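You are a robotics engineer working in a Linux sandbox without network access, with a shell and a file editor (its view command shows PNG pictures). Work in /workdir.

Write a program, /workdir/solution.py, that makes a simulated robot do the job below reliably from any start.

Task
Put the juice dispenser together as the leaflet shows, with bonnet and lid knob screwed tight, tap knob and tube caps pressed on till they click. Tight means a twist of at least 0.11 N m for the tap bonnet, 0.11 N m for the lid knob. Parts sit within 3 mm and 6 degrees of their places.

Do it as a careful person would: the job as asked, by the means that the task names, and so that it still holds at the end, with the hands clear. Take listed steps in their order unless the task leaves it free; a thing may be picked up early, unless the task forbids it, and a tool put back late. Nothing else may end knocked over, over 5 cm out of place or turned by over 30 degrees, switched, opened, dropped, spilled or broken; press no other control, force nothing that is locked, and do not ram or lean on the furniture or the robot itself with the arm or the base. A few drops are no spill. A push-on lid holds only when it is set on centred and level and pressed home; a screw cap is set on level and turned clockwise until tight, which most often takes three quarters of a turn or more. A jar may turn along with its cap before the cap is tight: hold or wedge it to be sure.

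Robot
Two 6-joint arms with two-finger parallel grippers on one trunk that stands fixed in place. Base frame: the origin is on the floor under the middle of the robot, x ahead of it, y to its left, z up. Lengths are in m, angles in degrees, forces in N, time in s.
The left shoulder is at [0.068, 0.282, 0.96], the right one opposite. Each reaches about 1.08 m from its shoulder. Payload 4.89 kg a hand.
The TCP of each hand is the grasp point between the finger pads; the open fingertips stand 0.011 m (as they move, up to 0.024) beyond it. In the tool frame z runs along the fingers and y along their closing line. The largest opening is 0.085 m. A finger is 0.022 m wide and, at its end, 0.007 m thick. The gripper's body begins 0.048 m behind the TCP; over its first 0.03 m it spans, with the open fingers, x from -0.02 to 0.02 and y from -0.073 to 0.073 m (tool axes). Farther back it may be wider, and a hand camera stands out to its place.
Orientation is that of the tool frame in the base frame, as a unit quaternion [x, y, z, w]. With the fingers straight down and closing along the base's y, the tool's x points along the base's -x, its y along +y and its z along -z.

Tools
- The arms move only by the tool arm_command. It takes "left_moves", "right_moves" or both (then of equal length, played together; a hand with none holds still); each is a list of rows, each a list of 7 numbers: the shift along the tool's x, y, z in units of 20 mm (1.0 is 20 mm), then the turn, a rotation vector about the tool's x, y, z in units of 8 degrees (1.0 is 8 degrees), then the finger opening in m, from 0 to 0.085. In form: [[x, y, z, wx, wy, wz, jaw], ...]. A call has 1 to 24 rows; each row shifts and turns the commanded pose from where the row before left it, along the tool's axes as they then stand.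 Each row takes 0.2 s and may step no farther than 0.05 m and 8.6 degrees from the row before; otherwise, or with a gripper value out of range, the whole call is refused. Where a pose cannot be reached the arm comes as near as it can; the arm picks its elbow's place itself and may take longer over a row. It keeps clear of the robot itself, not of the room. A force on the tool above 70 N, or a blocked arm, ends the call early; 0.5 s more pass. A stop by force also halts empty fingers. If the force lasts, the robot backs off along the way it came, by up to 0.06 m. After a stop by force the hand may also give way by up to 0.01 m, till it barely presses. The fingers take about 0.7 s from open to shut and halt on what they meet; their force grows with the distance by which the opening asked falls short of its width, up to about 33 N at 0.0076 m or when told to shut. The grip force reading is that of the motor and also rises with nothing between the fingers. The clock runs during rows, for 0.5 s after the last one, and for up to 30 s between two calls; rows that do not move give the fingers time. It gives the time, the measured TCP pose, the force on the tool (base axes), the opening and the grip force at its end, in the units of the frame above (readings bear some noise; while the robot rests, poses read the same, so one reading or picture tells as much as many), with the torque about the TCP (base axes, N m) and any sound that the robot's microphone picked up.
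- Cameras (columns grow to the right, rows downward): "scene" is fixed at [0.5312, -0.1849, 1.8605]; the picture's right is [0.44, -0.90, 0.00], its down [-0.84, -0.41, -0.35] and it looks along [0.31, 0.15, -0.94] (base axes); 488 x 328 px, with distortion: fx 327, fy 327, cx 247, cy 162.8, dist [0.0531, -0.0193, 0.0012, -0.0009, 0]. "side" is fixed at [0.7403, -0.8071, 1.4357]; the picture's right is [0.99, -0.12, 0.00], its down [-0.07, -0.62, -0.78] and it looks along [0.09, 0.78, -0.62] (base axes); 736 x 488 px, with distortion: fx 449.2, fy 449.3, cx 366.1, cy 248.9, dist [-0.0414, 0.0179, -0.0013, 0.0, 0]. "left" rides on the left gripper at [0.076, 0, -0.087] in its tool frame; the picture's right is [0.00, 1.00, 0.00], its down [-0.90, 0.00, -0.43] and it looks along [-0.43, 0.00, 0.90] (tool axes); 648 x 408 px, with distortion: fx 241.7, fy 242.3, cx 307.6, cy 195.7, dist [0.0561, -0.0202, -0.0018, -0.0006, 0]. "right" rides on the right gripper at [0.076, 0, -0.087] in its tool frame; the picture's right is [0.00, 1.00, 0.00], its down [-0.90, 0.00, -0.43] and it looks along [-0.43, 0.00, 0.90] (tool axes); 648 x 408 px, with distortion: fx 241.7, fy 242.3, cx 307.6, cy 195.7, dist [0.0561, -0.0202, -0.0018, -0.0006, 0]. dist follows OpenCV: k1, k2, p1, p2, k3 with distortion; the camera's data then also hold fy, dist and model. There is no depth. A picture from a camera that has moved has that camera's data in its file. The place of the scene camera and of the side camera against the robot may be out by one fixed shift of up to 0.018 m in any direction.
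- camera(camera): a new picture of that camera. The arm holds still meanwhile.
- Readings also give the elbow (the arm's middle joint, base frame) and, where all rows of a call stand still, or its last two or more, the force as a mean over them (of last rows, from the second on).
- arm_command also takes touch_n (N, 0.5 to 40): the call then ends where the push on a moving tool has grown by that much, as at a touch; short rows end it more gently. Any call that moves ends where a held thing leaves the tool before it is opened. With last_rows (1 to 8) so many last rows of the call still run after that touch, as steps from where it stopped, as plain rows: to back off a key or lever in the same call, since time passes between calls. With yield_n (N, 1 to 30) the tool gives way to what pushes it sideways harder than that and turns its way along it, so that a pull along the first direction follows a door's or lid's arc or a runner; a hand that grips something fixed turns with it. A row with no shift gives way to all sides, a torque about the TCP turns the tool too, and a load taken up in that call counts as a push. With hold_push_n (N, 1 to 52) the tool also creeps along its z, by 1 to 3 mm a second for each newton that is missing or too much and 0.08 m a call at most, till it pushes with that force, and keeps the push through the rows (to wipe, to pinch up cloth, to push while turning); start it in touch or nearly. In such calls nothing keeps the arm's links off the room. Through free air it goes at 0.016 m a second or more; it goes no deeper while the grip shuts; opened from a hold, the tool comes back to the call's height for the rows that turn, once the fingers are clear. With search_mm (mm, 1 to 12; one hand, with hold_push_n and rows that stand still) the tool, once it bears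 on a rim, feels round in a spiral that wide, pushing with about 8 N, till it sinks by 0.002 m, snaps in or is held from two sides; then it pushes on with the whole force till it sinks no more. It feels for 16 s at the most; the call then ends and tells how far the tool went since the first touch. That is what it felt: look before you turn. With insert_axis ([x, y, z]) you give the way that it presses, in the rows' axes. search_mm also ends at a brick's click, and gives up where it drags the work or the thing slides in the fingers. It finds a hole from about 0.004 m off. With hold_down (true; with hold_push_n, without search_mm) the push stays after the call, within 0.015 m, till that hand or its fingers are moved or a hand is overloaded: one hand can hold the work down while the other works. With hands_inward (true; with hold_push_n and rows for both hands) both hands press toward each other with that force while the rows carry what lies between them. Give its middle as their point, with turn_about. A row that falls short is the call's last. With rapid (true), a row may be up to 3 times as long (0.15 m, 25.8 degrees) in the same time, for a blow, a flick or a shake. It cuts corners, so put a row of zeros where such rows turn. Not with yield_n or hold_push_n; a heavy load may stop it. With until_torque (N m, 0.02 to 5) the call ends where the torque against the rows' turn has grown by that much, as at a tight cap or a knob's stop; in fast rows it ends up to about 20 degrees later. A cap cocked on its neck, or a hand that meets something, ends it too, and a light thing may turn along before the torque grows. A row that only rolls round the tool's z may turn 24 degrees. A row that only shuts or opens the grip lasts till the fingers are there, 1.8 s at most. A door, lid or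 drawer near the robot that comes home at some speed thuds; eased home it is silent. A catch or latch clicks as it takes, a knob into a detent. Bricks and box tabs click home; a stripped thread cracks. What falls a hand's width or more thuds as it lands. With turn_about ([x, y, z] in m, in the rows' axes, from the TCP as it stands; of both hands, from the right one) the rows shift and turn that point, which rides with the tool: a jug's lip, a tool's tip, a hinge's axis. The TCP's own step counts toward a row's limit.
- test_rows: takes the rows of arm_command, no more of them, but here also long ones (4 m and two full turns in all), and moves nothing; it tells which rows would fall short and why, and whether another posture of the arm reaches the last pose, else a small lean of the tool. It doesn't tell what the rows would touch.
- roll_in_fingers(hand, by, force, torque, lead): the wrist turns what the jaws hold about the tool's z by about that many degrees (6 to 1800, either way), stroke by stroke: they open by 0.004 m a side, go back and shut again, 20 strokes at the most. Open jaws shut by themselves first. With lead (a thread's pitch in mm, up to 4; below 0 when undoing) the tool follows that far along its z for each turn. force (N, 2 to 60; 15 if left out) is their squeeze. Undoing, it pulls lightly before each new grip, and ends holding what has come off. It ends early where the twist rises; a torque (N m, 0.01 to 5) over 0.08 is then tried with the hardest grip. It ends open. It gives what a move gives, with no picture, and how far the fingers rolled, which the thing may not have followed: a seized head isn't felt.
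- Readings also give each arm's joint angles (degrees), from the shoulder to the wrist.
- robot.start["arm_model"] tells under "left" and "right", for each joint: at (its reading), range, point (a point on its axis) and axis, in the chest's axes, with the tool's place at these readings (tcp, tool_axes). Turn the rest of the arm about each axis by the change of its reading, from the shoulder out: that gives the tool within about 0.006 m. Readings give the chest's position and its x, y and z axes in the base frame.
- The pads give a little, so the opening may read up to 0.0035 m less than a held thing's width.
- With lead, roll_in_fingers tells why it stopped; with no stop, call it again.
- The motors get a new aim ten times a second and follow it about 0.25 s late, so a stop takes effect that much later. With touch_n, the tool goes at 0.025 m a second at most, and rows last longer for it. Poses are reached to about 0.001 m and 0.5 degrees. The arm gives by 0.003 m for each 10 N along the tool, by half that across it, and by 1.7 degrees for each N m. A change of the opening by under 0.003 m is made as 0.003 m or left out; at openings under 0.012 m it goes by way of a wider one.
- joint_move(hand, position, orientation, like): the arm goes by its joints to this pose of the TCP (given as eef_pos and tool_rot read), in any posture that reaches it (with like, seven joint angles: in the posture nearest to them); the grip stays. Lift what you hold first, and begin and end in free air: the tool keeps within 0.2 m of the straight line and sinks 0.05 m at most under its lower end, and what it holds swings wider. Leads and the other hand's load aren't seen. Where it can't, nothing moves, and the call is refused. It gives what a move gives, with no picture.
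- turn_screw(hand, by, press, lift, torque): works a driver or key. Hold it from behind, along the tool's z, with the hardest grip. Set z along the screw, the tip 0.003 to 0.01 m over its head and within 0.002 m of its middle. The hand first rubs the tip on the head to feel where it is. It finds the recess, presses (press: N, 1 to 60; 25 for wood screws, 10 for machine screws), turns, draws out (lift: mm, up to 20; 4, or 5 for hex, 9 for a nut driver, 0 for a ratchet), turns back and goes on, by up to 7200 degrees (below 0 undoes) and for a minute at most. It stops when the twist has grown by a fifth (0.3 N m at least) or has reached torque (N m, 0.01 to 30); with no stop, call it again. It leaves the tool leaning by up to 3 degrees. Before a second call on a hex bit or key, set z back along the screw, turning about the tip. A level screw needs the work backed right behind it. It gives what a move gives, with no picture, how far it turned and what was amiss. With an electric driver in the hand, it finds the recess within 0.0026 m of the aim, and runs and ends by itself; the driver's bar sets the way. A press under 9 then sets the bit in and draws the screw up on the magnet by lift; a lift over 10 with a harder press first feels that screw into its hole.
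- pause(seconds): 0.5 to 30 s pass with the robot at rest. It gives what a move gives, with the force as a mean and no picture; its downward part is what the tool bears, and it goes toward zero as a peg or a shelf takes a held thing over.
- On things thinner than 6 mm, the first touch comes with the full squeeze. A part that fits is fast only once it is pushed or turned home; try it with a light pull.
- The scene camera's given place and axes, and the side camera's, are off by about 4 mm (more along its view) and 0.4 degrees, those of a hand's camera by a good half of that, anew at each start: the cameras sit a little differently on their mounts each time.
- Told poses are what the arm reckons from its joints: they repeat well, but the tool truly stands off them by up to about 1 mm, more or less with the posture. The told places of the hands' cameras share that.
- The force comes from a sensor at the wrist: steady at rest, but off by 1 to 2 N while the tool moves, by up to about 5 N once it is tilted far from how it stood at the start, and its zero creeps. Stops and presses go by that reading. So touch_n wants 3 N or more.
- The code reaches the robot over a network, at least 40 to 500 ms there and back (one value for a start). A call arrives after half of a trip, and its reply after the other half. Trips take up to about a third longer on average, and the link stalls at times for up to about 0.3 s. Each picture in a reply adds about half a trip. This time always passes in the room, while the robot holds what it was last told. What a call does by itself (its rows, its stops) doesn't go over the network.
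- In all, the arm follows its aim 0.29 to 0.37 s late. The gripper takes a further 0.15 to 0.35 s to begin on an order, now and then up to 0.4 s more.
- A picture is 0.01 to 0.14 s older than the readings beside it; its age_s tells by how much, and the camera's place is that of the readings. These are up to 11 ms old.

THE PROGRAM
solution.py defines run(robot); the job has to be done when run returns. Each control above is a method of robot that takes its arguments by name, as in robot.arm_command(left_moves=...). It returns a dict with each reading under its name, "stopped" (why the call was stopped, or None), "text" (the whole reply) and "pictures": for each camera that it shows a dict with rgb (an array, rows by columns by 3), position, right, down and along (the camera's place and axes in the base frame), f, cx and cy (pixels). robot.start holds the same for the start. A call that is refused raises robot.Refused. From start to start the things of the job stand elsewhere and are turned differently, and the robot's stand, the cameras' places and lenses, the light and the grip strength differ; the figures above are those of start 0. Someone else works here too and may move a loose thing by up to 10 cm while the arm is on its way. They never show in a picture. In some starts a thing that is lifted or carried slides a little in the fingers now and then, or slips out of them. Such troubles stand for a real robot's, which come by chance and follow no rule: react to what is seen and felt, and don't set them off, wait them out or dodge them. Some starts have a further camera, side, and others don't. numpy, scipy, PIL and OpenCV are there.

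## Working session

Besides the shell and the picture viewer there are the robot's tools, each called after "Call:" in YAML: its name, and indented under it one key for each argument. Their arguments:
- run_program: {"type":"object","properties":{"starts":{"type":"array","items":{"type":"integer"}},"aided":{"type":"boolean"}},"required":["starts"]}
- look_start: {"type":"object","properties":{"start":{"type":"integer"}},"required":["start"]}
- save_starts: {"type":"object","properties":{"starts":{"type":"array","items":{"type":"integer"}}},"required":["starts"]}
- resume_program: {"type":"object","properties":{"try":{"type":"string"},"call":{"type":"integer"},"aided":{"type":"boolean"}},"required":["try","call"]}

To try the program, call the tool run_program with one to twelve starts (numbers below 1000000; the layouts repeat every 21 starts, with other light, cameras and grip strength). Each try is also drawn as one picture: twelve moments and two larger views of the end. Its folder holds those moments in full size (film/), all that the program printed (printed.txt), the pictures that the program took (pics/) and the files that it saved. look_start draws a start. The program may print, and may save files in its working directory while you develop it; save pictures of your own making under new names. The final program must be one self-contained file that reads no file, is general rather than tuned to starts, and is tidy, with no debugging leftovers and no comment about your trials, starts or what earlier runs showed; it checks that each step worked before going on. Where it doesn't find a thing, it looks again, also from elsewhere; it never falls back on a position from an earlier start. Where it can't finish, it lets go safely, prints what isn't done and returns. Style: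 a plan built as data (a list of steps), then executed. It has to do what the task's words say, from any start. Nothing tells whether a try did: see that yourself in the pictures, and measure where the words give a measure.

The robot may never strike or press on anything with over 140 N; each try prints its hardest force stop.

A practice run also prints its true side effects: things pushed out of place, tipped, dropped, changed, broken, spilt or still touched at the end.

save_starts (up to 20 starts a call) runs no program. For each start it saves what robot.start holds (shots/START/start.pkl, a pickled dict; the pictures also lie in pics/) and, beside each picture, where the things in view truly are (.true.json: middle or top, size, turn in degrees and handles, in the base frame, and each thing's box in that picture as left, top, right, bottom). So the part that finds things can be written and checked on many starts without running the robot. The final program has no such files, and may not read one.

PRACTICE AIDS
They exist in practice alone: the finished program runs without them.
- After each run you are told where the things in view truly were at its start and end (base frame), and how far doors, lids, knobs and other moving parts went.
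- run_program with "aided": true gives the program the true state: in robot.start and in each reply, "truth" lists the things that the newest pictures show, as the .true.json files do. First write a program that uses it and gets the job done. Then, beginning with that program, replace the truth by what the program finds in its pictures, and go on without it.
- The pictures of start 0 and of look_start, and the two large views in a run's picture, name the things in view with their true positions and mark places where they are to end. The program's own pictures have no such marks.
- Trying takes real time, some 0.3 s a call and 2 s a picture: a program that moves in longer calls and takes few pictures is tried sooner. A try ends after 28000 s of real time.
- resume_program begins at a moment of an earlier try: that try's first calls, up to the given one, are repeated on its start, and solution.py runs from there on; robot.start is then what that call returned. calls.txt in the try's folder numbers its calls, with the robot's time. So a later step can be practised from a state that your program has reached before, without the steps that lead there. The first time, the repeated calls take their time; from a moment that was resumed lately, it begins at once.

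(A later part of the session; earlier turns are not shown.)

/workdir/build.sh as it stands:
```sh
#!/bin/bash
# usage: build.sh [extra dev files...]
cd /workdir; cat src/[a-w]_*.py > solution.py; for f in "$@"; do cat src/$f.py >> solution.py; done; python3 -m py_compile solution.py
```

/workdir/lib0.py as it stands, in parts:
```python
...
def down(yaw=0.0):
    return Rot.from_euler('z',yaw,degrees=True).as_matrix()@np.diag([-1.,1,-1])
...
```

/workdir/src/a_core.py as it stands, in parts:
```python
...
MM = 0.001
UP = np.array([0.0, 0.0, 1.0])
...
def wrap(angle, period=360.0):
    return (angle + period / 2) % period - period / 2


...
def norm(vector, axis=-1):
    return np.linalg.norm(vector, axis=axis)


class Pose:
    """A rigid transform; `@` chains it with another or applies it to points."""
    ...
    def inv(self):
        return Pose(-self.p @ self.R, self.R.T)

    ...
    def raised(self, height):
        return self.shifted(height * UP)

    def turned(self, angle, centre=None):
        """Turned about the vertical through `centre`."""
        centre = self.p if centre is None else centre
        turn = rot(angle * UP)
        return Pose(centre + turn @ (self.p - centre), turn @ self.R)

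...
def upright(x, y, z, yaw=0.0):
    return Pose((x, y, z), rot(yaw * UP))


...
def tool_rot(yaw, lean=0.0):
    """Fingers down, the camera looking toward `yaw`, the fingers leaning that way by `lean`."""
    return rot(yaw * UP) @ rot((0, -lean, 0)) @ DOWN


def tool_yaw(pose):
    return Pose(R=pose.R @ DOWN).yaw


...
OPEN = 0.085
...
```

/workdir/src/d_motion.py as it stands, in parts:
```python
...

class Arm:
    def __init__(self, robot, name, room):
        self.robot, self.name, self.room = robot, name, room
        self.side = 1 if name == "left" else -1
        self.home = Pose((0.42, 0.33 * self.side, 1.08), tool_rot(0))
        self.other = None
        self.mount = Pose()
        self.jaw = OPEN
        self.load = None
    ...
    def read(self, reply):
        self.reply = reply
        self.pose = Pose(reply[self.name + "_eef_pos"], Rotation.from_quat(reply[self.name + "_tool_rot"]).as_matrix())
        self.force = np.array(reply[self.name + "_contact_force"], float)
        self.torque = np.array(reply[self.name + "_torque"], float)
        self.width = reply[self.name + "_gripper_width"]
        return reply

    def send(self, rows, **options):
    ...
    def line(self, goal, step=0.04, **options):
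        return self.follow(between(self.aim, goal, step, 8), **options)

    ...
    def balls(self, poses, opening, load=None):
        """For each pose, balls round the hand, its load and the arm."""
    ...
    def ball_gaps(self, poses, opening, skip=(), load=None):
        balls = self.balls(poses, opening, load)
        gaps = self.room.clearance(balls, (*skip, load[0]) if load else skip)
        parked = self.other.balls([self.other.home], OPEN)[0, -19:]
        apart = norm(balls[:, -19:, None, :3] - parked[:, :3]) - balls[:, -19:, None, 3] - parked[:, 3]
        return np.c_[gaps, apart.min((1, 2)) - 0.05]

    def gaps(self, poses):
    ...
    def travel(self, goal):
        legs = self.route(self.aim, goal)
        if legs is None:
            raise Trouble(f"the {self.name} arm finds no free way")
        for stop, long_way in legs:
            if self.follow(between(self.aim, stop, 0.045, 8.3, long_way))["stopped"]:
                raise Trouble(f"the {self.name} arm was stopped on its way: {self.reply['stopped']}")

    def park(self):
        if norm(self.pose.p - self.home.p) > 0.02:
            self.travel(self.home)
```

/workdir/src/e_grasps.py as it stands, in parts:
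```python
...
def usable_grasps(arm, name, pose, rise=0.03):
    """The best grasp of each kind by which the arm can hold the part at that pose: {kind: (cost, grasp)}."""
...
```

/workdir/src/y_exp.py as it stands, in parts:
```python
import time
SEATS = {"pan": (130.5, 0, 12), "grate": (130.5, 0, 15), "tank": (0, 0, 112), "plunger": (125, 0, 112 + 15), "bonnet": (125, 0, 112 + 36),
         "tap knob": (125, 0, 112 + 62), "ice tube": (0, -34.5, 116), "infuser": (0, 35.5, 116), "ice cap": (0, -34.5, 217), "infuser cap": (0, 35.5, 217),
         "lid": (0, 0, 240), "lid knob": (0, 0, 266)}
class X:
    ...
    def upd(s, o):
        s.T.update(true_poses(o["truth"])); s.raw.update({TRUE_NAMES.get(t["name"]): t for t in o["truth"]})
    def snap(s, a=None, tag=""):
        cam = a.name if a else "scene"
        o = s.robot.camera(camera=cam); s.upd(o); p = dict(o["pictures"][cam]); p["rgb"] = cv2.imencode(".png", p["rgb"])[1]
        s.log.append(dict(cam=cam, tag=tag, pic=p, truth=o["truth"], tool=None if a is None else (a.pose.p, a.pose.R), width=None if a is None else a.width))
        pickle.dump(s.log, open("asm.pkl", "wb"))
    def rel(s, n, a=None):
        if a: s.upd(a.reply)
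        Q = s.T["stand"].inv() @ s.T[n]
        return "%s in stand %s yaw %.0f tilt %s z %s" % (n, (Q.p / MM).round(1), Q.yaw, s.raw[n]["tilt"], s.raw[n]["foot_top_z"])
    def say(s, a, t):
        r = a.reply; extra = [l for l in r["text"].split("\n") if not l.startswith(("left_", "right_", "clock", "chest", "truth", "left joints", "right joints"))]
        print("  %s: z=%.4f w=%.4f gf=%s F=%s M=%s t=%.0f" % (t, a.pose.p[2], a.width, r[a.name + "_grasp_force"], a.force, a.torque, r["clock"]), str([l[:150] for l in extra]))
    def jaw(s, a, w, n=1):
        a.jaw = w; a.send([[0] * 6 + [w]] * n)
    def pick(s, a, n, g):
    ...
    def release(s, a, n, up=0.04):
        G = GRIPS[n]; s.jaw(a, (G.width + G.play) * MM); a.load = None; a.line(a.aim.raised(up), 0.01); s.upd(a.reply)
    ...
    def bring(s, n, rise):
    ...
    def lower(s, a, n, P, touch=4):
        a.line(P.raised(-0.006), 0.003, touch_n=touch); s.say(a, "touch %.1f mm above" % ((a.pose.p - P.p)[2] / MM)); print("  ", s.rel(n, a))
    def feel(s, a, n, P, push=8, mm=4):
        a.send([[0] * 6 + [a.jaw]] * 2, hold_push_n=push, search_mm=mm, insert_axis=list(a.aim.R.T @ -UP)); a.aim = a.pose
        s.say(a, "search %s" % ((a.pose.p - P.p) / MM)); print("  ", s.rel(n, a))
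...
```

Call:
run_program:
  starts: [2]
  aided: true

```text
start 2: the program ran to its end; ended at 131 s after 90 calls; force stops 0; side effects: none; picture: runs/011_start2/film.png
truly, at the start (base frame, m): juice dispenser stand middle [0.774, 0.222, 0.803], turned -74.0 degrees; drip pan middle [0.671, 0.02, 0.75], turned 99.0 degrees; drip grate middle [0.787, -0.195, 0.756], turned -78.0 degrees; juice tank middle [0.79, 0.459, 0.807], turned -79.0 degrees; tap plunger middle [0.721, 0.34, 0.769], turned -38.0 degrees; ice tube middle [0.892, 0.61, 0.796], turned -1.0 degrees; fruit infuser middle [0.708, 0.632, 0.796], turned -134.0 degrees; tank lid middle [0.836, 0.014, 0.759], turned -61.0 degrees; tap bonnet middle [0.604, 0.668, 0.748], turned -150.0 degrees; tap knob middle [0.611, 0.366, 0.753], turned -92.0 degrees; ice tube cap middle [0.607, 0.575, 0.747], turned -110.0 degrees; fruit infuser cap middle [0.876, 0.705, 0.747], turned 110.0 degrees; lid knob middle [0.9, -0.179, 0.754], turned -180.0 degrees
truly, at the end (base frame, m): juice dispenser stand middle [0.774, 0.222, 0.803], turned -74.0 degrees; drip pan middle [0.69, 0.198, 0.762], turned 106.0 degrees; drip grate middle [0.691, 0.198, 0.771], turned -74.0 degrees; juice tank middle [0.784, 0.225, 0.919], turned -74.0 degrees; tap plunger middle [0.695, 0.199, 0.897], turned -44.0 degrees; ice tube middle [0.892, 0.61, 0.796], turned -1.0 degrees; fruit infuser middle [0.708, 0.632, 0.796], turned -134.0 degrees; tank lid middle [0.836, 0.014, 0.759], turned -61.0 degrees; tap bonnet middle [0.604, 0.668, 0.748], turned -150.0 degrees; tap knob middle [0.611, 0.366, 0.753], turned -92.0 degrees; ice tube cap middle [0.607, 0.575, 0.747], turned -110.0 degrees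; fruit infuser cap middle [0.876, 0.705, 0.747], turned 110.0 degrees; lid knob middle [0.9, -0.179, 0.754], turned -180.0 degrees
 t=40 ["stopped in row 9 (right hand): the force on the tool changed by as much as was asked; the commanded pose now lies on the row's line, as far along as t"]
   pan in stand [130.9  -0.1  12. ] yaw 180 tilt 0 z [0.752, 0.772]
pan in stand [130.9  -0.1  12. ] yaw 180 tilt 0 z [0.752, 0.772]
grate right 5.0 (0, 0) (0, 0)
  grip grate: z=0.7835 w=0.0027 gf=25.2 F=[ 0.3 -0.2  0.3] M=[0.05 0.03 0.  ] t=54 []
  lifted: z=0.8127 w=0.0027 gf=25.0 F=[ 0.   0.1 -0.7] M=[-0.02  0.   -0.01] t=57 []
   in hand [0.3614 0.0267 0.5727] 0
  over: grate in stand [129.9   0.2  44. ] yaw 0 tilt 0 z [0.784, 0.816]
  touch 1.4 mm above: z=0.7997 w=0.0027 gf=24.8 F=[ 0.3 -0.3  1.4] M=[0.06 0.06 0.01] t=65 ["stopped in row 13 (right hand): the force on the tool changed by as much as was asked; the commanded pose now lies on the row's line, as far along as "]
   grate in stand [129.9   0.2  16. ] yaw 0 tilt 0 z [0.756, 0.787]
grate in stand [129.9   0.2  16. ] yaw 0 tilt 0 z [0.756, 0.787]
tank left 0.1 (0, 0, (np.float64(18.94555410150452), np.float64(70.7057704843598))) (0, 0, (np.float64(18.94555410150452), np.float64(70.7057704843598)))
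  grip tank: z=0.8677 w=0.0045 gf=27.3 F=[-0.4 -0.5  0.4] M=[ 0.1  -0.12 -0.01] t=83 []
  lifted: z=0.8979 w=0.0045 gf=27.3 F=[-0.2 -0.7 -2.9] M=[-0.13 -0.05  0.  ] t=86 []
   in hand [0.0857 0.5503 2.5338] 1
  over: tank in stand [  0.2   2.1 140. ] yaw 0 tilt 1 z [0.88, 1.017]
  touch 0.5 mm above: z=0.9799 w=0.0045 gf=27.9 F=[-0.1 -1.  -1.8] M=[ 0.09 -0.09  0.03] t=95 ["stopped in row 13 (left hand): the force on the tool changed by as much as was asked; the commanded pose now lies on the row's line, as far along as t"]
   tank in stand [  0.6  -0.1 112. ] yaw 0 tilt 0 z [0.852, 0.987]
tank in stand [  0.6  -0.1 112. ] yaw 0 tilt 0 z [0.852, 0.987]
plunger left 2.4 (0,) (0,)
  grip plunger: z=0.8021 w=0.0060 gf=28.6 F=[ 0.2 -0.8  0.5] M=[0.11 0.02 0.01] t=112 []
  lifted: z=0.8323 w=0.0060 gf=28.5 F=[-0.2 -0.8  0.3] M=[ 0.11 -0.02  0.  ] t=115 []
   in hand [-0.1     0.3    -0.1366] 0
  over: plunger in stand [125.5  -0.6 173. ] yaw 30 tilt 0 z [0.913, 0.971]
  touch 0.4 mm above: z=0.9298 w=0.0060 gf=27.9 F=[ 0.1 -1.   1.4] M=[0.14 0.04 0.01] t=124 ["stopped in row 18 (left hand): the force on the tool changed by as much as was asked; the commanded pose now lies on the row's line, as far along as t"]
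   plunger in stand [125.8   0.3 128. ] yaw 30 tilt 0 z [0.868, 0.926]
plunger in stand [125.8   0.3 128. ] yaw 30 tilt 0 z [0.868, 0.926]
```

```bash
cd /workdir && d=$(ls -d runs/* | tail -1); echo $d; cut -c1-220 $d/printed.txt; tail -2 $d/calls.txt
```

```text
runs/011_start2
relay pan [0.6928 0.016  0.74  ] right (0, 0)
  grip pan: z=0.7693 w=0.0027 gf=25.0 F=[ 0.   0.1 -0.2] M=[0.   0.02 0.02] t=15 []
  lifted: z=0.7992 w=0.0027 gf=25.0 F=[ 0.3  0.  -0.8] M=[-0.02  0.05 -0.02] t=18 []
   in hand [ 1.0378 -0.0202 -0.2359] 0
  down: z=0.7694 w=0.0027 gf=25.3 F=[0.4 0.  1.1] M=[0.01 0.09 0.01] t=21 ["stopped in row 6 (right hand): the force on the tool changed by as much as was asked; the commanded pose now lies on the row's line, as far alon
pan right 14.6 (30, 0) (30, 0)
  grip pan: z=0.7720 w=0.0027 gf=25.1 F=[-0.3 -1.1  0.6] M=[ 0.16 -0.02  0.13] t=32 []
  lifted: z=0.8011 w=0.0027 gf=25.0 F=[-0.3 -1.4 -0.1] M=[ 0.18 -0.03  0.13] t=34 []
   in hand [ 0.9123 -0.3419  0.5275] 0
  over: pan in stand [130.2   1.2  31. ] yaw 180 tilt 0 z [0.771, 0.791]
  touch 0.8 mm above: z=0.7844 w=0.0027 gf=25.0 F=[-0.3 -0.9  0.8] M=[ 0.1  -0.03  0.11] t=40 ["stopped in row 9 (right hand): the force on the tool changed by as much as was asked; the commanded pose now lies on the row
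   pan in stand [130.9  -0.1  12. ] yaw 180 tilt 0 z [0.752, 0.772]
pan in stand [130.9  -0.1  12. ] yaw 180 tilt 0 z [0.752, 0.772]
grate right 5.0 (0, 0) (0, 0)
  grip grate: z=0.7835 w=0.0027 gf=25.2 F=[ 0.3 -0.2  0.3] M=[0.05 0.03 0.  ] t=54 []
  lifted: z=0.8127 w=0.0027 gf=25.0 F=[ 0.   0.1 -0.7] M=[-0.02  0.   -0.01] t=57 []
   in hand [0.3614 0.0267 0.5727] 0
  over: grate in stand [129.9   0.2  44. ] yaw 0 tilt 0 z [0.784, 0.816]
  touch 1.4 mm above: z=0.7997 w=0.0027 gf=24.8 F=[ 0.3 -0.3  1.4] M=[0.06 0.06 0.01] t=65 ["stopped in row 13 (right hand): the force on the tool changed by as much as was asked; the commanded pose now lies on the row's
   grate in stand [129.9   0.2  16. ] yaw 0 tilt 0 z [0.756, 0.787]
grate in stand [129.9   0.2  16. ] yaw 0 tilt 0 z [0.756, 0.787]
tank left 0.1 (0, 0, (np.float64(18.94555410150452), np.float64(70.7057704843598))) (0, 0, (np.float64(18.94555410150452), np.float64(70.7057704843598)))
  grip tank: z=0.8677 w=0.0045 gf=27.3 F=[-0.4 -0.5  0.4] M=[ 0.1  -0.12 -0.01] t=83 []
  lifted: z=0.8979 w=0.0045 gf=27.3 F=[-0.2 -0.7 -2.9] M=[-0.13 -0.05  0.  ] t=86 []
   in hand [0.0857 0.5503 2.5338] 1
  over: tank in stand [  0.2   2.1 140. ] yaw 0 tilt 1 z [0.88, 1.017]
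  touch 0.5 mm above: z=0.9799 w=0.0045 gf=27.9 F=[-0.1 -1.  -1.8] M=[ 0.09 -0.09  0.03] t=95 ["stopped in row 13 (left hand): the force on the tool changed by as much as was asked; the commanded pose now lies on the row
   tank in stand [  0.6  -0.1 112. ] yaw 0 tilt 0 z [0.852, 0.987]
tank in stand [  0.6  -0.1 112. ] yaw 0 tilt 0 z [0.852, 0.987]
plunger left 2.4 (0,) (0,)
  grip plunger: z=0.8021 w=0.0060 gf=28.6 F=[ 0.2 -0.8  0.5] M=[0.11 0.02 0.01] t=112 []
  lifted: z=0.8323 w=0.0060 gf=28.5 F=[-0.2 -0.8  0.3] M=[ 0.11 -0.02  0.  ] t=115 []
   in hand [-0.1     0.3    -0.1366] 0
  over: plunger in stand [125.5  -0.6 173. ] yaw 30 tilt 0 z [0.913, 0.971]
  touch 0.4 mm above: z=0.9298 w=0.0060 gf=27.9 F=[ 0.1 -1.   1.4] M=[0.14 0.04 0.01] t=124 ["stopped in row 18 (left hand): the force on the tool changed by as much as was asked; the commanded pose now lies on the row's
   plunger in stand [125.8   0.3 128. ] yaw 30 tilt 0 z [0.868, 0.926]
plunger in stand [125.8   0.3 128. ] yaw 30 tilt 0 z [0.868, 0.926]
89 131.1 s arm_command
90 131.3 s camera
```

```bash
cd /workdir && python3 - <<'E'
s=open('/workdir/src/y_exp.py').read()
s=s.replace("l[:150] for l in extra","l.replace('the force on the tool changed by as much as was asked','touch')[:l.find('; the commanded') if '; the commanded' in l else 200][:130].split('; the comm')[0] for l in extra")
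s=s.replace('"grate": (130.5, 0, 15)','"grate": (130.5, 0, 16)').replace('112 + 15)','112 + 16)')
open('/workdir/src/y_exp.py','w').write(s)
E
cat > src/z_run.py <<'E'
def run(robot):
    x = X(robot, upright(0.9, 0.26, 0.74, 11))
    x.snap()
    n = "bonnet"
    a, P = x.bring(n, 0.05); x.lower(a, n, P)
    if a.pose.p[2] - P.p[2] > 0.015: x.feel(a, n, P)
    print(tool_yaw(a.pose) - x.T["stand"].yaw)
    x.snap(a, "bonnet on")
    for k in range(8):
        y = wrap(tool_yaw(a.aim) - x.T["stand"].yaw - 180)
        a.send([[0, 0, 0, 0, 0, (y + 28) / 8 / 7, 0]] * 7, hold_push_n=5, until_torque=0.15); a.aim = a.pose
        x.say(a, "stroke %.0f" % wrap(tool_yaw(a.aim) - x.T["stand"].yaw - 180)); print(x.rel(n, a))
        if a.reply["stopped"]: break
        x.jaw(a, 0.052)
        a.line(a.aim.turned(56)); x.jaw(a, 0)
    x.release(a, n); x.snap(a, "after " + n); print(x.rel(n))
    x.jaw(a, OPEN)
    for a in x.arms: a.park()
    x.snap()
E
./build.sh x_dev y_exp z_run
```

```text
(no output)
```

Call:
resume_program:
  try: "011_start2"
  call: 90
  aided: true

```text
start 2: the program ran to its end; ended at 212 s after 47 calls; force stops 0; side effects: none; picture: runs/012_start2/film.png
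truly, at the start (base frame, m): juice dispenser stand middle [0.774, 0.222, 0.803], turned -74.0 degrees; drip pan middle [0.671, 0.02, 0.75], turned 99.0 degrees; drip grate middle [0.787, -0.195, 0.756], turned -78.0 degrees; juice tank middle [0.79, 0.459, 0.807], turned -79.0 degrees; tap plunger middle [0.721, 0.34, 0.769], turned -38.0 degrees; ice tube middle [0.892, 0.61, 0.796], turned -1.0 degrees; fruit infuser middle [0.708, 0.632, 0.796], turned -134.0 degrees; tank lid middle [0.836, 0.014, 0.759], turned -61.0 degrees; tap bonnet middle [0.604, 0.668, 0.748], turned -150.0 degrees; tap knob middle [0.611, 0.366, 0.753], turned -92.0 degrees; ice tube cap middle [0.607, 0.575, 0.747], turned -110.0 degrees; fruit infuser cap middle [0.876, 0.705, 0.747], turned 110.0 degrees; lid knob middle [0.9, -0.179, 0.754], turned -180.0 degrees
truly, at the end (base frame, m): juice dispenser stand middle [0.774, 0.222, 0.803], turned -74.0 degrees; drip pan middle [0.69, 0.198, 0.762], turned 106.0 degrees; drip grate middle [0.691, 0.198, 0.771], turned -74.0 degrees; juice tank middle [0.785, 0.226, 0.919], turned -75.0 degrees; tap plunger middle [0.696, 0.2, 0.897], turned -45.0 degrees; ice tube middle [0.892, 0.61, 0.796], turned -1.0 degrees; fruit infuser middle [0.708, 0.632, 0.796], turned -134.0 degrees; tank lid middle [0.836, 0.014, 0.759], turned -61.0 degrees; tap bonnet middle [0.696, 0.201, 0.898], turned -116.0 degrees; tap knob middle [0.611, 0.366, 0.753], turned -92.0 degrees; ice tube cap middle [0.607, 0.575, 0.747], turned -110.0 degrees; fruit infuser cap middle [0.876, 0.705, 0.747], turned 110.0 degrees; lid knob middle [0.9, -0.179, 0.754], turned -180.0 degrees
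bonnet left 8.2 (0,) (0,)
  grip bonnet: z=0.7649 w=0.0399 gf=29.9 F=[ 0.7 -0.7  0.6] M=[0.11 0.09 0.01] t=142 []
  lifted: z=0.7955 w=0.0399 gf=30.1 F=[-0.3 -0.6 -0.1] M=[ 0.09 -0.03  0.01] t=145 []
   in hand [-0.4104  0.1226  0.3068] 0
  over: bonnet in stand [125.8   0.3 198. ] yaw -105 tilt 0 z [0.938, 0.954]
  touch 9.8 mm above: z=0.9230 w=0.0399 gf=29.5 F=[ 0.  -0.3  0.4] M=[ 0.09 -0.04  0.01] t=156 ['stopped in row 16 (left hand): touch']
   bonnet in stand [124.5  -0.4 158. ] yaw -104 tilt 0 z [0.898, 0.914]
165.2604563125235
  stroke -28: z=0.9172 w=0.0399 gf=29.7 F=[-0.1 -0.2  2.9] M=[0.09 0.05 0.04] t=159 []
bonnet in stand [124.5  -0.4 152. ] yaw -118 tilt 0 z [0.892, 0.908]
  stroke -28: z=0.9150 w=0.0399 gf=29.0 F=[-0.7 -0.7  4.1] M=[0.15 0.04 0.03] t=166 []
bonnet in stand [125.5  -0.6 152. ] yaw -174 tilt 0 z [0.892, 0.908]
  stroke -28: z=0.9121 w=0.0396 gf=29.0 F=[-1.6 -0.7  5.8] M=[0.21 0.04 0.03] t=175 []
bonnet in stand [125.5  -0.6 151. ] yaw 130 tilt 0 z [0.891, 0.907]
  stroke -28: z=0.9091 w=0.0387 gf=29.0 F=[-1.  -0.4  4.5] M=[ 0.12 -0.04  0.03] t=182 []
bonnet in stand [125.5  -0.6 150. ] yaw 75 tilt 0 z [0.89, 0.907]
  stroke -28: z=0.9066 w=0.0387 gf=30.3 F=[-1.2 -0.3  4.5] M=[ 0.11 -0.02  0.03] t=191 []
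bonnet in stand [124.5  -0.4 150. ] yaw 19 tilt 0 z [0.89, 0.906]
  stroke -28: z=0.9046 w=0.0393 gf=29.5 F=[-0.9 -0.6  3.9] M=[0.15 0.02 0.03] t=199 []
bonnet in stand [124.5  -0.4 150. ] yaw -38 tilt 0 z [0.89, 0.906]
  stroke 25: z=0.9035 w=0.0393 gf=29.5 F=[-0.4 -1.3  1.4] M=[ 0.09  0.01 -0.01] t=205 ['stopped in row 2 (left hand): the torque grew by the amount asked']
bonnet in stand [124.3  -1.3 150. ] yaw -42 tilt 0 z [0.89, 0.906]
bonnet in stand [124.3  -1.3 150. ] yaw -42 tilt 0 z [0.89, 0.906]
```

```bash
cd /workdir && tail -14 runs/012_start2/calls.txt | tr '\n' ';'; cat > src/z_run.py <<'E'
def run(robot):
    x = X(robot, upright(0.9, 0.26, 0.74, 11)); a = x.L; a.jaw = 0
    x.snap(); y0 = tool_yaw(a.pose)
    for k in range(22):
        a.send([[0, 0, 0, 0, 0, (1 if k < 10 else 3) / 8, 0]] + [[0] * 7] * 2); x.upd(a.reply)
        x.say(a, "%.1f" % wrap(y0 - tool_yaw(a.pose)) + " bonnet %s tank %s stand %s" % tuple(x.raw[n]["yaw"] for n in ("bonnet", "tank", "stand")))
    print(a.reply["text"])
E
./build.sh x_dev y_exp z_run
```

```text
124 192.5 s arm_command;125 194.6 s arm_command;126 196.5 s arm_command;127 198.6 s arm_command;128 200.4 s arm_command;129 202.5 s arm_command;130 203.8 s arm_command;131 204.8 s arm_command;132 206.1 s arm_command;133 207.8 s arm_command;134 207.9 s camera;135 209.5 s arm_command;136 211.9 s arm_command;137 212.0 s camera;
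```

Call:
resume_program:
  try: "012_start2"
  call: 131
  aided: true

```text
start 2: the program ran to its end; ended at 234 s after 23 calls; force stops 0; side effects: jd tank is still touched; jd bonnet is still touched; picture: runs/013_start2/film.png
truly, at the start (base frame, m): juice dispenser stand middle [0.774, 0.222, 0.803], turned -74.0 degrees; drip pan middle [0.671, 0.02, 0.75], turned 99.0 degrees; drip grate middle [0.787, -0.195, 0.756], turned -78.0 degrees; juice tank middle [0.79, 0.459, 0.807], turned -79.0 degrees; tap plunger middle [0.721, 0.34, 0.769], turned -38.0 degrees; ice tube middle [0.892, 0.61, 0.796], turned -1.0 degrees; fruit infuser middle [0.708, 0.632, 0.796], turned -134.0 degrees; tank lid middle [0.836, 0.014, 0.759], turned -61.0 degrees; tap bonnet middle [0.604, 0.668, 0.748], turned -150.0 degrees; tap knob middle [0.611, 0.366, 0.753], turned -92.0 degrees; ice tube cap middle [0.607, 0.575, 0.747], turned -110.0 degrees; fruit infuser cap middle [0.876, 0.705, 0.747], turned 110.0 degrees; lid knob middle [0.9, -0.179, 0.754], turned -180.0 degrees
truly, at the end (base frame, m): juice dispenser stand middle [0.774, 0.222, 0.803], turned -74.0 degrees; drip pan middle [0.69, 0.198, 0.762], turned 106.0 degrees; drip grate middle [0.691, 0.198, 0.771], turned -74.0 degrees; juice tank middle [0.785, 0.225, 0.919], turned -75.0 degrees; tap plunger middle [0.696, 0.2, 0.897], turned -45.0 degrees; ice tube middle [0.892, 0.61, 0.796], turned -1.0 degrees; fruit infuser middle [0.708, 0.632, 0.796], turned -134.0 degrees; tank lid middle [0.836, 0.014, 0.759], turned -61.0 degrees; tap bonnet middle [0.696, 0.2, 0.897], turned -163.0 degrees; tap knob middle [0.611, 0.366, 0.753], turned -92.0 degrees; ice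 tube cap middle [0.607, 0.575, 0.747], turned -110.0 degrees; fruit infuser cap middle [0.876, 0.705, 0.747], turned 110.0 degrees; lid knob middle [0.9, -0.179, 0.754], turned -180.0 degrees
stand -74.0: z=0.9032 w=0.0393 gf=29.7 F=[-0.4 -0.3  0.1] M=[ 0.08 -0.02  0.03] t=217 []
  10.2 bonnet -127.0 tank -75.0 stand -74.0: z=0.9032 w=0.0393 gf=29.0 F=[-0.5 -0.9  0.7] M=[0.19 0.01 0.03] t=218 []
  13.2 bonnet -130.0 tank -75.0 stand -74.0: z=0.9032 w=0.0393 gf=29.9 F=[-0.6 -0.4  0. ] M=[ 0.14 -0.03  0.04] t=220 []
  16.2 bonnet -133.0 tank -75.0 stand -74.0: z=0.9032 w=0.0393 gf=29.4 F=[-0.1 -0.4  0.7] M=[0.14 0.02 0.05] t=221 []
  19.3 bonnet -136.0 tank -75.0 stand -74.0: z=0.9031 w=0.0393 gf=29.4 F=[ 0.  -0.9  0.2] M=[0.14 0.04 0.03] t=222 []
  21.9 bonnet -138.0 tank -75.0 stand -74.0: z=0.9031 w=0.0393 gf=29.6 F=[-1.3  0.3  0.1] M=[ 0.09 -0.04  0.05] t=224 []
  25.3 bonnet -142.0 tank -75.0 stand -74.0: z=0.9031 w=0.0393 gf=29.4 F=[-3.   0.1  1.2] M=[ 0.1  -0.07  0.05] t=225 []
  27.9 bonnet -144.0 tank -75.0 stand -74.0: z=0.9031 w=0.0393 gf=29.8 F=[-0.7 -0.4  0.1] M=[0.16 0.02 0.04] t=226 []
  31.1 bonnet -148.0 tank -75.0 stand -74.0: z=0.9030 w=0.0393 gf=29.5 F=[-0.7 -0.1  0. ] M=[0.13 0.01 0.03] t=227 []
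  34.0 bonnet -150.0 tank -75.0 stand -74.0: z=0.9030 w=0.0393 gf=29.7 F=[-0.6  0.1 -0.2] M=[0.1  0.02 0.04] t=229 []
  37.1 bonnet -154.0 tank -75.0 stand -74.0: z=0.9030 w=0.0393 gf=29.6 F=[-0.1  0.3  0.4] M=[0.06 0.1  0.04] t=230 []
  39.9 bonnet -156.0 tank -75.0 stand -74.0: z=0.9030 w=0.0393 gf=30.0 F=[ 0.3 -1.4  0. ] M=[0.17 0.04 0.02] t=231 []
  43.0 bonnet -160.0 tank -75.0 stand -74.0: z=0.9030 w=0.0393 gf=29.8 F=[-2.5 -0.4  0. ] M=[ 0.16 -0.02  0.05] t=233 []
  46.2 bonnet -163.0 tank -75.0 stand -74.0: z=0.9029 w=0.0393 gf=29.7 F=[-0.7 -0.1  0.6] M=[ 0.13 -0.04  0.04] t=234 []
clock: 234.0
left_eef_pos: [0.695, 0.2003, 0.9029]
left_tool_rot: [0.041, 0.999, 0.001, 0.004]
left_contact_force: [-0.7, -0.1, 0.6]
left_mean force: [-0.59, -0.09, 0.3]
left_torque: [0.13, -0.04, 0.04]
left_gripper_width: 0.0393
left_grasp_force: 29.7
left_joint angles: [7.6, 29.8, 0.0, 88.3, 118.5, 90.1, 2.9]
left_elbow: [0.2679, 0.3851, 1.3292]
right_eef_pos: [0.4208, -0.3299, 1.0807]
right_tool_rot: [0.001, 1.0, 0.001, -0.004]
right_contact_force: [0.4, -0.2, -0.2]
right_mean force: [0.41, -0.32, -0.1]
right_torque: [0.05, 0.07, 0.01]
right_gripper_width: 0.018
right_grasp_force: 0.1
right_joint angles: [-7.1, -19.4, 0.0, 114.9, 95.0, 90.0, -7.0]
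right_elbow: [-0.079, -0.3948, 1.3609]
left joints allow a turn about the tool's z of: [170.0, -170.0]
chest position: [0.0001, 0.0, 0.96]
chest axes: [[1.0, 0.0, 0.0], [0.0, 1.0, 0.0], [0.0, 0.0, 1.0]]
```

```bash
cd /workdir && cat > src/z_run.py <<'E'
def run(robot):
    x = X(robot, upright(0.9, 0.26, 0.74, 11))
    x.snap()
    n = "bonnet"
    a, P = x.bring(n, 0.05); x.lower(a, n, P)
    x.snap(a, "bonnet on")
    for k in range(14):
        y = wrap(tool_yaw(a.aim) - x.T["stand"].yaw - 180)
        a.send([[0, 0, 0, 0, 0, (y + 28) / 8 / 7, 0]] * 7, hold_push_n=4, until_torque=0.15); a.aim = a.pose
        print("%.0f %.4f %s" % (wrap(tool_yaw(a.aim) - x.T["stand"].yaw - 180), a.pose.p[2], a.torque[2]), x.rel(n, a)[15:])
        if a.reply["stopped"]: break
        x.jaw(a, 0.052)
        a.line(Pose(P.p + 0.003 * UP, tool_rot(x.T["stand"].yaw + 208))); x.jaw(a, 0)
    y0 = tool_yaw(a.pose)
    for k in range(12):
        a.send([[0, 0, 0, 0, 0, (k > 0) * 1.5 / 8, 0]] + [[0] * 7] * 2); x.upd(a.reply)
        print("%.1f" % wrap(y0 - tool_yaw(a.pose)) + " bonnet %s tank %s stand %s" % tuple(x.raw[n]["yaw"] for n in ("bonnet", "tank", "stand")), a.torque[2], a.force, a.reply["text"].count("\n"))
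    x.release(a, n); x.snap(a, "after " + n); print(x.rel(n))
    x.jaw(a, OPEN)
    for a in x.arms: a.park()
    x.snap()
E
./build.sh x_dev y_exp z_run
```

```text
(no output)
```

Call:
resume_program:
  try: "011_start2"
  call: 90
  aided: true

```text
start 2: the program ran to its end; ended at 284 s after 87 calls; force stops 0; side effects: none; picture: runs/014_start2/film.png
truly, at the start (base frame, m): juice dispenser stand middle [0.774, 0.222, 0.803], turned -74.0 degrees; drip pan middle [0.671, 0.02, 0.75], turned 99.0 degrees; drip grate middle [0.787, -0.195, 0.756], turned -78.0 degrees; juice tank middle [0.79, 0.459, 0.807], turned -79.0 degrees; tap plunger middle [0.721, 0.34, 0.769], turned -38.0 degrees; ice tube middle [0.892, 0.61, 0.796], turned -1.0 degrees; fruit infuser middle [0.708, 0.632, 0.796], turned -134.0 degrees; tank lid middle [0.836, 0.014, 0.759], turned -61.0 degrees; tap bonnet middle [0.604, 0.668, 0.748], turned -150.0 degrees; tap knob middle [0.611, 0.366, 0.753], turned -92.0 degrees; ice tube cap middle [0.607, 0.575, 0.747], turned -110.0 degrees; fruit infuser cap middle [0.876, 0.705, 0.747], turned 110.0 degrees; lid knob middle [0.9, -0.179, 0.754], turned -180.0 degrees
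truly, at the end (base frame, m): juice dispenser stand middle [0.774, 0.222, 0.803], turned -74.0 degrees; drip pan middle [0.69, 0.198, 0.762], turned 106.0 degrees; drip grate middle [0.691, 0.198, 0.771], turned -74.0 degrees; juice tank middle [0.785, 0.224, 0.919], turned -75.0 degrees; tap plunger middle [0.695, 0.2, 0.897], turned -44.0 degrees; ice tube middle [0.892, 0.61, 0.796], turned -1.0 degrees; fruit infuser middle [0.708, 0.632, 0.796], turned -134.0 degrees; tank lid middle [0.836, 0.014, 0.759], turned -61.0 degrees; tap bonnet middle [0.695, 0.2, 0.894], turned 175.0 degrees; tap knob middle [0.611, 0.366, 0.753], turned -92.0 degrees; ice tube cap middle [0.607, 0.575, 0.747], turned -110.0 degrees; fruit infuser cap middle [0.876, 0.705, 0.747], turned 110.0 degrees; lid knob middle [0.9, -0.179, 0.754], turned -180.0 degrees
bonnet left 8.2 (0,) (0,)
  grip bonnet: z=0.7646 w=0.0399 gf=30.3 F=[ 0.5 -0.9  0.5] M=[0.14 0.08 0.03] t=142 []
  lifted: z=0.7949 w=0.0399 gf=29.5 F=[-0.1 -0.8 -0.1] M=[ 0.11 -0.01  0.01] t=145 []
   in hand [ 0.2104  0.0774 -0.2932] 0
  over: bonnet in stand [124.8   0.6 199. ] yaw -105 tilt 1 z [0.939, 0.955]
  touch 8.1 mm above: z=0.9213 w=0.0399 gf=30.0 F=[-0.4 -0.6 -0.2] M=[ 0.1  -0.05  0.  ] t=156 ['stopped in row 16 (left hand): touch']
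   bonnet in stand [124.8   0.6 156. ] yaw -105 tilt 1 z [0.896, 0.913]
-28 0.9169 0.03  [125.1   1.6 152. ] yaw -117 tilt 0 z [0.892, 0.908]
-28 0.9152 0.04  [125.8   0.3 151. ] yaw -174 tilt 0 z [0.891, 0.908]
-28 0.9137 0.04  [125.5  -0.6 151. ] yaw 129 tilt 0 z [0.891, 0.907]
-28 0.9143 0.03  [125.5  -0.6 150. ] yaw 75 tilt 0 z [0.89, 0.907]
-28 0.9139 0.03  [125.5  -0.6 150. ] yaw 18 tilt 0 z [0.89, 0.906]
-28 0.9147 0.04  [124.5  -0.4 150. ] yaw -38 tilt 0 z [0.89, 0.906]
-28 0.9134 0.03  [125.5  -0.6 149. ] yaw -94 tilt 0 z [0.889, 0.905]
-28 0.9146 0.03  [125.5  -0.6 148. ] yaw -150 tilt 0 z [0.888, 0.905]
-28 0.9142 0.04  [125.5  -0.6 148. ] yaw 154 tilt 0 z [0.888, 0.904]
-28 0.9149 0.04  [124.5  -0.4 148. ] yaw 99 tilt 0 z [0.888, 0.904]
-28 0.9157 0.03  [125.5  -0.6 148. ] yaw 43 tilt 0 z [0.888, 0.904]
-28 0.9148 0.04  [124.5  -0.4 147. ] yaw -13 tilt 0 z [0.887, 0.903]
-28 0.9143 0.04  [124.8   0.6 146. ] yaw -70 tilt 0 z [0.886, 0.902]
-4 0.9137 -0.17  [124.8   0.6 146. ] yaw -102 tilt 0 z [0.886, 0.902]
-0.1 bonnet -176.0 tank -73.0 stand -74.0 -0.17 [ 0.5 -1.9  0.6] 21
0.8 bonnet -177.0 tank -74.0 stand -74.0 0.13 [-0.4  0.2  0.2] 21
2.2 bonnet -178.0 tank -75.0 stand -74.0 0.18 [-0.3 -0.2  0.3] 21
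3.8 bonnet -180.0 tank -75.0 stand -74.0 0.17 [-0.3  0.   0.3] 21
5.3 bonnet 179.0 tank -75.0 stand -74.0 0.22 [-0.5  0.1  0.1] 21
6.8 bonnet 177.0 tank -75.0 stand -74.0 0.19 [-0.6  0.3  0.1] 21
8.3 bonnet 176.0 tank -75.0 stand -74.0 0.21 [-0.4  0.1  0. ] 21
9.3 bonnet 175.0 tank -75.0 stand -74.0 0.49 [-1.9  2.1 -0.2] 21
10.6 bonnet 175.0 tank -75.0 stand -74.0 0.5 [-2.3  1.9  0.4] 21
12.3 bonnet 175.0 tank -75.0 stand -74.0 0.49 [-1.   1.7  0.3] 21
14.0 bonnet 175.0 tank -75.0 stand -74.0 0.43 [-1.8  1.9  0.2] 21
15.4 bonnet 175.0 tank -75.0 stand -74.0 0.4 [-2.1  1.5  0.1] 21
bonnet in stand [125.5  -0.6 146. ] yaw -111 tilt 0 z [0.886, 0.902]
```

```bash
cd /workdir && tail -1 runs/014_start2/calls.txt; sed -i 's/"bonnet": (125, 0, 112 + 36)/"bonnet": (125, 0, 146)/' src/y_exp.py; cat > src/z_run.py <<'E'
def press(x, a, n, forces=(10, 20, 30, 40)):
    for f in forces:
        a.send([[0] * 6 + [a.jaw]] * 8, hold_push_n=f); a.aim = a.pose
        x.say(a, "push %d" % f); print(x.rel(n, a))
        if "click" in a.reply["text"]: break
    a.line(a.aim.raised(a.force[2] * 0.0003))
def run(robot):
    x = X(robot, upright(0.9, 0.26, 0.74, 11))
    x.snap()
    n = "tap knob"
    a, P = x.bring(n, 0.03); x.lower(a, n, P)
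    press(x, a, n)
    x.release(a, n); x.snap(a, "after " + n); print(x.rel(n))
    x.jaw(a, OPEN)
    for a in x.arms: a.park()
    x.snap()
E
./build.sh x_dev y_exp z_run
```

```text
177 284.3 s camera
```

Call:
resume_program:
  try: "014_start2"
  call: 177
  aided: true

```text
start 2: the program ran to its end; ended at 324 s after 26 calls; force stops 0; side effects: none; picture: runs/015_start2/film.png
truly, at the start (base frame, m): juice dispenser stand middle [0.774, 0.222, 0.803], turned -74.0 degrees; drip pan middle [0.671, 0.02, 0.75], turned 99.0 degrees; drip grate middle [0.787, -0.195, 0.756], turned -78.0 degrees; juice tank middle [0.79, 0.459, 0.807], turned -79.0 degrees; tap plunger middle [0.721, 0.34, 0.769], turned -38.0 degrees; ice tube middle [0.892, 0.61, 0.796], turned -1.0 degrees; fruit infuser middle [0.708, 0.632, 0.796], turned -134.0 degrees; tank lid middle [0.836, 0.014, 0.759], turned -61.0 degrees; tap bonnet middle [0.604, 0.668, 0.748], turned -150.0 degrees; tap knob middle [0.611, 0.366, 0.753], turned -92.0 degrees; ice tube cap middle [0.607, 0.575, 0.747], turned -110.0 degrees; fruit infuser cap middle [0.876, 0.705, 0.747], turned 110.0 degrees; lid knob middle [0.9, -0.179, 0.754], turned -180.0 degrees
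truly, at the end (base frame, m): juice dispenser stand middle [0.774, 0.222, 0.803], turned -74.0 degrees; drip pan middle [0.69, 0.198, 0.762], turned 106.0 degrees; drip grate middle [0.691, 0.198, 0.771], turned -74.0 degrees; juice tank middle [0.794, 0.224, 0.927], turned -76.0 degrees; tap plunger middle [0.711, 0.2, 0.888], turned -40.0 degrees; ice tube middle [0.892, 0.61, 0.796], turned -1.0 degrees; fruit infuser middle [0.708, 0.632, 0.796], turned -134.0 degrees; tank lid middle [0.836, 0.014, 0.759], turned -61.0 degrees; tap bonnet middle [0.711, 0.2, 0.886], turned 174.0 degrees; tap knob middle [0.704, 0.201, 0.921], turned -50.0 degrees; ice tube cap middle [0.607, 0.575, 0.747], turned -110.0 degrees; fruit infuser cap middle [0.876, 0.705, 0.747], turned 110.0 degrees; lid knob middle [0.9, -0.179, 0.754], turned -180.0 degrees
tap knob left 2.0 (0,) (0,)
  grip tap knob: z=0.7725 w=0.0249 gf=29.9 F=[ 0.3 -0.9  0.9] M=[0.14 0.06 0.02] t=294 []
  lifted: z=0.8032 w=0.0249 gf=30.1 F=[-0.1 -1.3 -0.1] M=[0.19 0.   0.  ] t=297 []
   in hand [0.2659 0.2076 0.0462] 0
  over: tap knob in stand [124.8   0.6 204. ] yaw -45 tilt 0 z [0.944, 0.97]
  touch 11.3 mm above: z=0.9585 w=0.0249 gf=30.0 F=[-0.4 -0.9  1.3] M=[ 0.13 -0.03  0.01] t=306 ['stopped in row 9 (left hand): touch']
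   tap knob in stand [124.8   0.6 186. ] yaw -45 tilt 0 z [0.926, 0.952]
  push 10: z=0.9501 w=0.0249 gf=29.8 F=[-2.  -1.7  5.5] M=[0.14 0.1  0.01] t=308 []
tap knob in stand [126.7   0.1 177. ] yaw -45 tilt 1 z [0.917, 0.944]
  push 20: z=0.9328 w=0.0249 gf=29.4 F=[-4.7 -0.7 12.8] M=[ 0.34 -0.27  0.07] t=310 []
tap knob in stand [125.8   0.3 160. ] yaw -45 tilt 1 z [0.9, 0.927]
  push 30: z=0.9253 w=0.0243 gf=30.1 F=[-10.2  -3.8  26.8] M=[ 0.19 -0.36  0.11] t=313 []
tap knob in stand [127.3   2.  153. ] yaw -44 tilt 7 z [0.893, 0.923]
  push 40: z=0.9209 w=0.0240 gf=30.2 F=[-14.   -5.4  35.4] M=[ 0.19 -0.5   0.14] t=315 []
tap knob in stand [128.3   1.7 152. ] yaw -44 tilt 8 z [0.892, 0.923]
tap knob in stand [116.6   0.9 165. ] yaw 24 tilt 11 z [0.905, 0.937]
```

```bash
cd /workdir
python3 - <<'E'
s=open('/workdir/src/d_motion.py').read()
s=s.replace('''        parked = self.other.balls([self.other.home], OPEN)[0, -19:]
        apart = norm(balls[:, -19:, None, :3] - parked[:, :3]) - balls[:, -19:, None, 3] - parked[:, 3]
        return np.c_[gaps, apart.min((1, 2)) - 0.05]
''','''        return np.c_[gaps, apart(balls, self.other.balls([self.other.aim], OPEN))[:, 0] - 0.03]
''')
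s=s.replace('''class Arm:''','''def apart(first, second):
    """Gaps between each posture of one arm and each of the other, both given as rows of balls."""
    a, b = first[:, None, -19:, None], second[None, :, None, -19:]
    return (norm(a[..., :3] - b[..., :3]) - a[..., 3] - b[..., 3]).min((2, 3))


class Arm:''')
open('/workdir/src/d_motion.py','w').write(s)
E
cat > src/z_run.py <<'E'
def press(x, a, n, forces=(10, 20, 30, 40)):
    for f in forces:
        a.send([[0] * 6 + [a.jaw]] * 8, hold_push_n=f); a.aim = a.pose
        x.say(a, "push %d" % f); print(x.rel(n, a)[-40:], x.rel("tank")[-30:], a.reply[a.other.name + "_contact_force"])
        if "click" in a.reply["text"]: break
    a.line(a.aim.raised(a.force[2] * 0.0003))
def run(robot):
    x = X(robot, upright(0.9, 0.26, 0.74, 11))
    x.snap()
    n = "tap knob"; a, b = x.R, x.L
    B = x.T["stand"] @ Pose(np.array(SEATS[n]) * MM)
    u, v = usable_grasps(a, n, x.T[n]), usable_grasps(a, n, B)
    c, g, h = min([(u[k][0] + v[k][0], u[k][1], v[k][1]) for k in u if k in v], key=lambda o: o[0]); print(c, g.kind)
    H = [(c, q) for c, q in usable_grasps(b, "tank", x.T["tank"], 0.045).values() if q.kind[2][0] < -50]
    d = apart(b.balls([x.T["tank"] @ q.pose for c, q in H], OPEN), a.balls([B @ h.pose], OPEN))[:, 0]
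    k = np.argmin([c - 50 * min(e, 0.1) for (c, q), e in zip(H, d)]); q = H[k][1]; print(d[k], q.kind)
    x.pick(a, n, g); a.load = (n, h.pose.inv()); a.park()
    Q = x.T["tank"] @ q.pose; x.jaw(b, 0.024); b.travel(Q.raised(0.045)); b.line(Q, 0.005, touch_n=5); x.jaw(b, 0); x.say(b, "pinch")
    b.line(b.aim.raised(-0.006), 0.002); x.jaw(b, 0, 3); x.say(b, "hold"); print(x.rel("tank", b))
    P = B @ h.pose
    a.travel(P.raised(0.03)); x.snap(a, "over " + n); print(x.rel(n)); x.lower(a, n, P)
    press(x, a, n)
    x.release(a, n); x.snap(a, "after " + n); print(x.rel(n))
    x.jaw(a, OPEN); a.park(); b.line(Q, 0.003); x.release(b, "tank", 0.045); b.park()
    x.snap()
E
./build.sh x_dev y_exp z_run
```

```text
(no output)
```

Call:
resume_program:
  try: "014_start2"
  call: 177
  aided: true

```text
start 2: the program ran to its end; ended at 353 s after 37 calls; force stops 0; side effects: none; picture: runs/016_start2/film.png
truly, at the start (base frame, m): juice dispenser stand middle [0.774, 0.222, 0.803], turned -74.0 degrees; drip pan middle [0.671, 0.02, 0.75], turned 99.0 degrees; drip grate middle [0.787, -0.195, 0.756], turned -78.0 degrees; juice tank middle [0.79, 0.459, 0.807], turned -79.0 degrees; tap plunger middle [0.721, 0.34, 0.769], turned -38.0 degrees; ice tube middle [0.892, 0.61, 0.796], turned -1.0 degrees; fruit infuser middle [0.708, 0.632, 0.796], turned -134.0 degrees; tank lid middle [0.836, 0.014, 0.759], turned -61.0 degrees; tap bonnet middle [0.604, 0.668, 0.748], turned -150.0 degrees; tap knob middle [0.611, 0.366, 0.753], turned -92.0 degrees; ice tube cap middle [0.607, 0.575, 0.747], turned -110.0 degrees; fruit infuser cap middle [0.876, 0.705, 0.747], turned 110.0 degrees; lid knob middle [0.9, -0.179, 0.754], turned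 -180.0 degrees
truly, at the end (base frame, m): juice dispenser stand middle [0.774, 0.222, 0.803], turned -74.0 degrees; drip pan middle [0.69, 0.198, 0.762], turned 106.0 degrees; drip grate middle [0.691, 0.198, 0.771], turned -74.0 degrees; juice tank middle [0.785, 0.225, 0.919], turned -74.0 degrees; tap plunger middle [0.696, 0.2, 0.897], turned -37.0 degrees; ice tube middle [0.892, 0.61, 0.796], turned -1.0 degrees; fruit infuser middle [0.708, 0.632, 0.796], turned -134.0 degrees; tank lid middle [0.836, 0.014, 0.759], turned -61.0 degrees; tap bonnet middle [0.696, 0.2, 0.894], turned 175.0 degrees; tap knob middle [0.696, 0.2, 0.93], turned -103.0 degrees; ice tube cap middle [0.607, 0.575, 0.747], turned -110.0 degrees; fruit infuser cap middle [0.876, 0.705, 0.747], turned 110.0 degrees; lid knob middle [0.9, -0.179, 0.754], turned -180.0 degrees
6.51629632520679 (20,)
0.07921338697858199 (0, 1, (np.float64(-63.393059557020905), np.float64(-36.60000000000001)))
  grip tap knob: z=0.7753 w=0.0243 gf=30.5 F=[-0.1 -1.3  0.6] M=[ 0.19 -0.02  0.08] t=296 []
  lifted: z=0.8057 w=0.0243 gf=29.8 F=[-0.1 -1.6 -0.4] M=[ 0.26 -0.03  0.07] t=299 []
   in hand [-0.3508 -0.0429  0.2343] 0
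  pinch: z=0.9785 w=0.0033 gf=26.0 F=[-2.1 -0.2  0.4] M=[ 0.16  0.07 -0.19] t=314 []
  hold: z=0.9785 w=0.0033 gf=26.1 F=[-3.4  1.7 10.3] M=[ 0.17  0.18 -0.22] t=317 []
tank in stand [ -0.1   1.1 112. ] yaw 0 tilt 0 z [0.852, 0.987]
tap knob in stand [123.9   0.9 204. ] yaw -30 tilt 0 z [0.944, 0.97]
  touch 11.7 mm above: z=0.9612 w=0.0243 gf=29.7 F=[-0.3 -1.5  0.6] M=[ 0.22 -0.05  0.09] t=324 ['stopped in row 9 (right hand): touch']
   tap knob in stand [123.9   0.9 186. ] yaw -30 tilt 0 z [0.926, 0.952]
  push 10: z=0.9611 w=0.0243 gf=29.7 F=[-1.5 -2.8  9.5] M=[ 0.2  -0.05  0.09] t=326 []
5 186. ] yaw -30 tilt 0 z [0.926, 0.952]  yaw 0 tilt 0 z [0.852, 0.987] [-1.3, -0.5, 0.6]
  push 20: z=0.9546 w=0.0243 gf=29.9 F=[-4.1 -3.2 17.8] M=[0.15 0.02 0.09] t=329 []
 176. ] yaw -29 tilt 17 z [0.916, 0.951]  yaw 0 tilt 0 z [0.851, 0.988] [-1.6, -0.1, 0.9]
  push 30: z=0.9543 w=0.0243 gf=29.4 F=[-11.1  -8.5  26.1] M=[0.11 0.03 0.06] t=331 []
 176. ] yaw -28 tilt 18 z [0.916, 0.951]  yaw 0 tilt 0 z [0.851, 0.988] [0.6, 1.4, 0.5]
  push 40: z=0.9410 w=0.0240 gf=30.0 F=[-8.  -9.2 29.6] M=[0.09 0.   0.06] t=333 []
 175. ] yaw -30 tilt 18 z [0.915, 0.951]  yaw 0 tilt 1 z [0.851, 0.988] [-0.1, 2.1, 1.3]
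tap knob in stand [124.8   0.6 177. ] yaw -29 tilt 0 z [0.917, 0.943]
```

```bash
cd /workdir && python3 - <<'E'
s=open('/workdir/src/z_run.py').read()
s=s.replace('b.line(b.aim.raised(-0.006), 0.002); x.jaw(b, 0, 3);','b.send([[0]*7]*10, hold_push_n=20, hold_down=True); b.aim = b.pose;')
s=s.replace('    press(x, a, n)\n','    x.feel(a, n, P, 10, 3); press(x, a, n)\n').replace("b.line(Q, 0.003); x.release","b.line(b.aim.raised(0.001), 0.003); x.say(b, 'eased'); x.release")
open('/workdir/src/z_run.py','w').write(s)
E
./build.sh x_dev y_exp z_run
```

```text
(no output)
```

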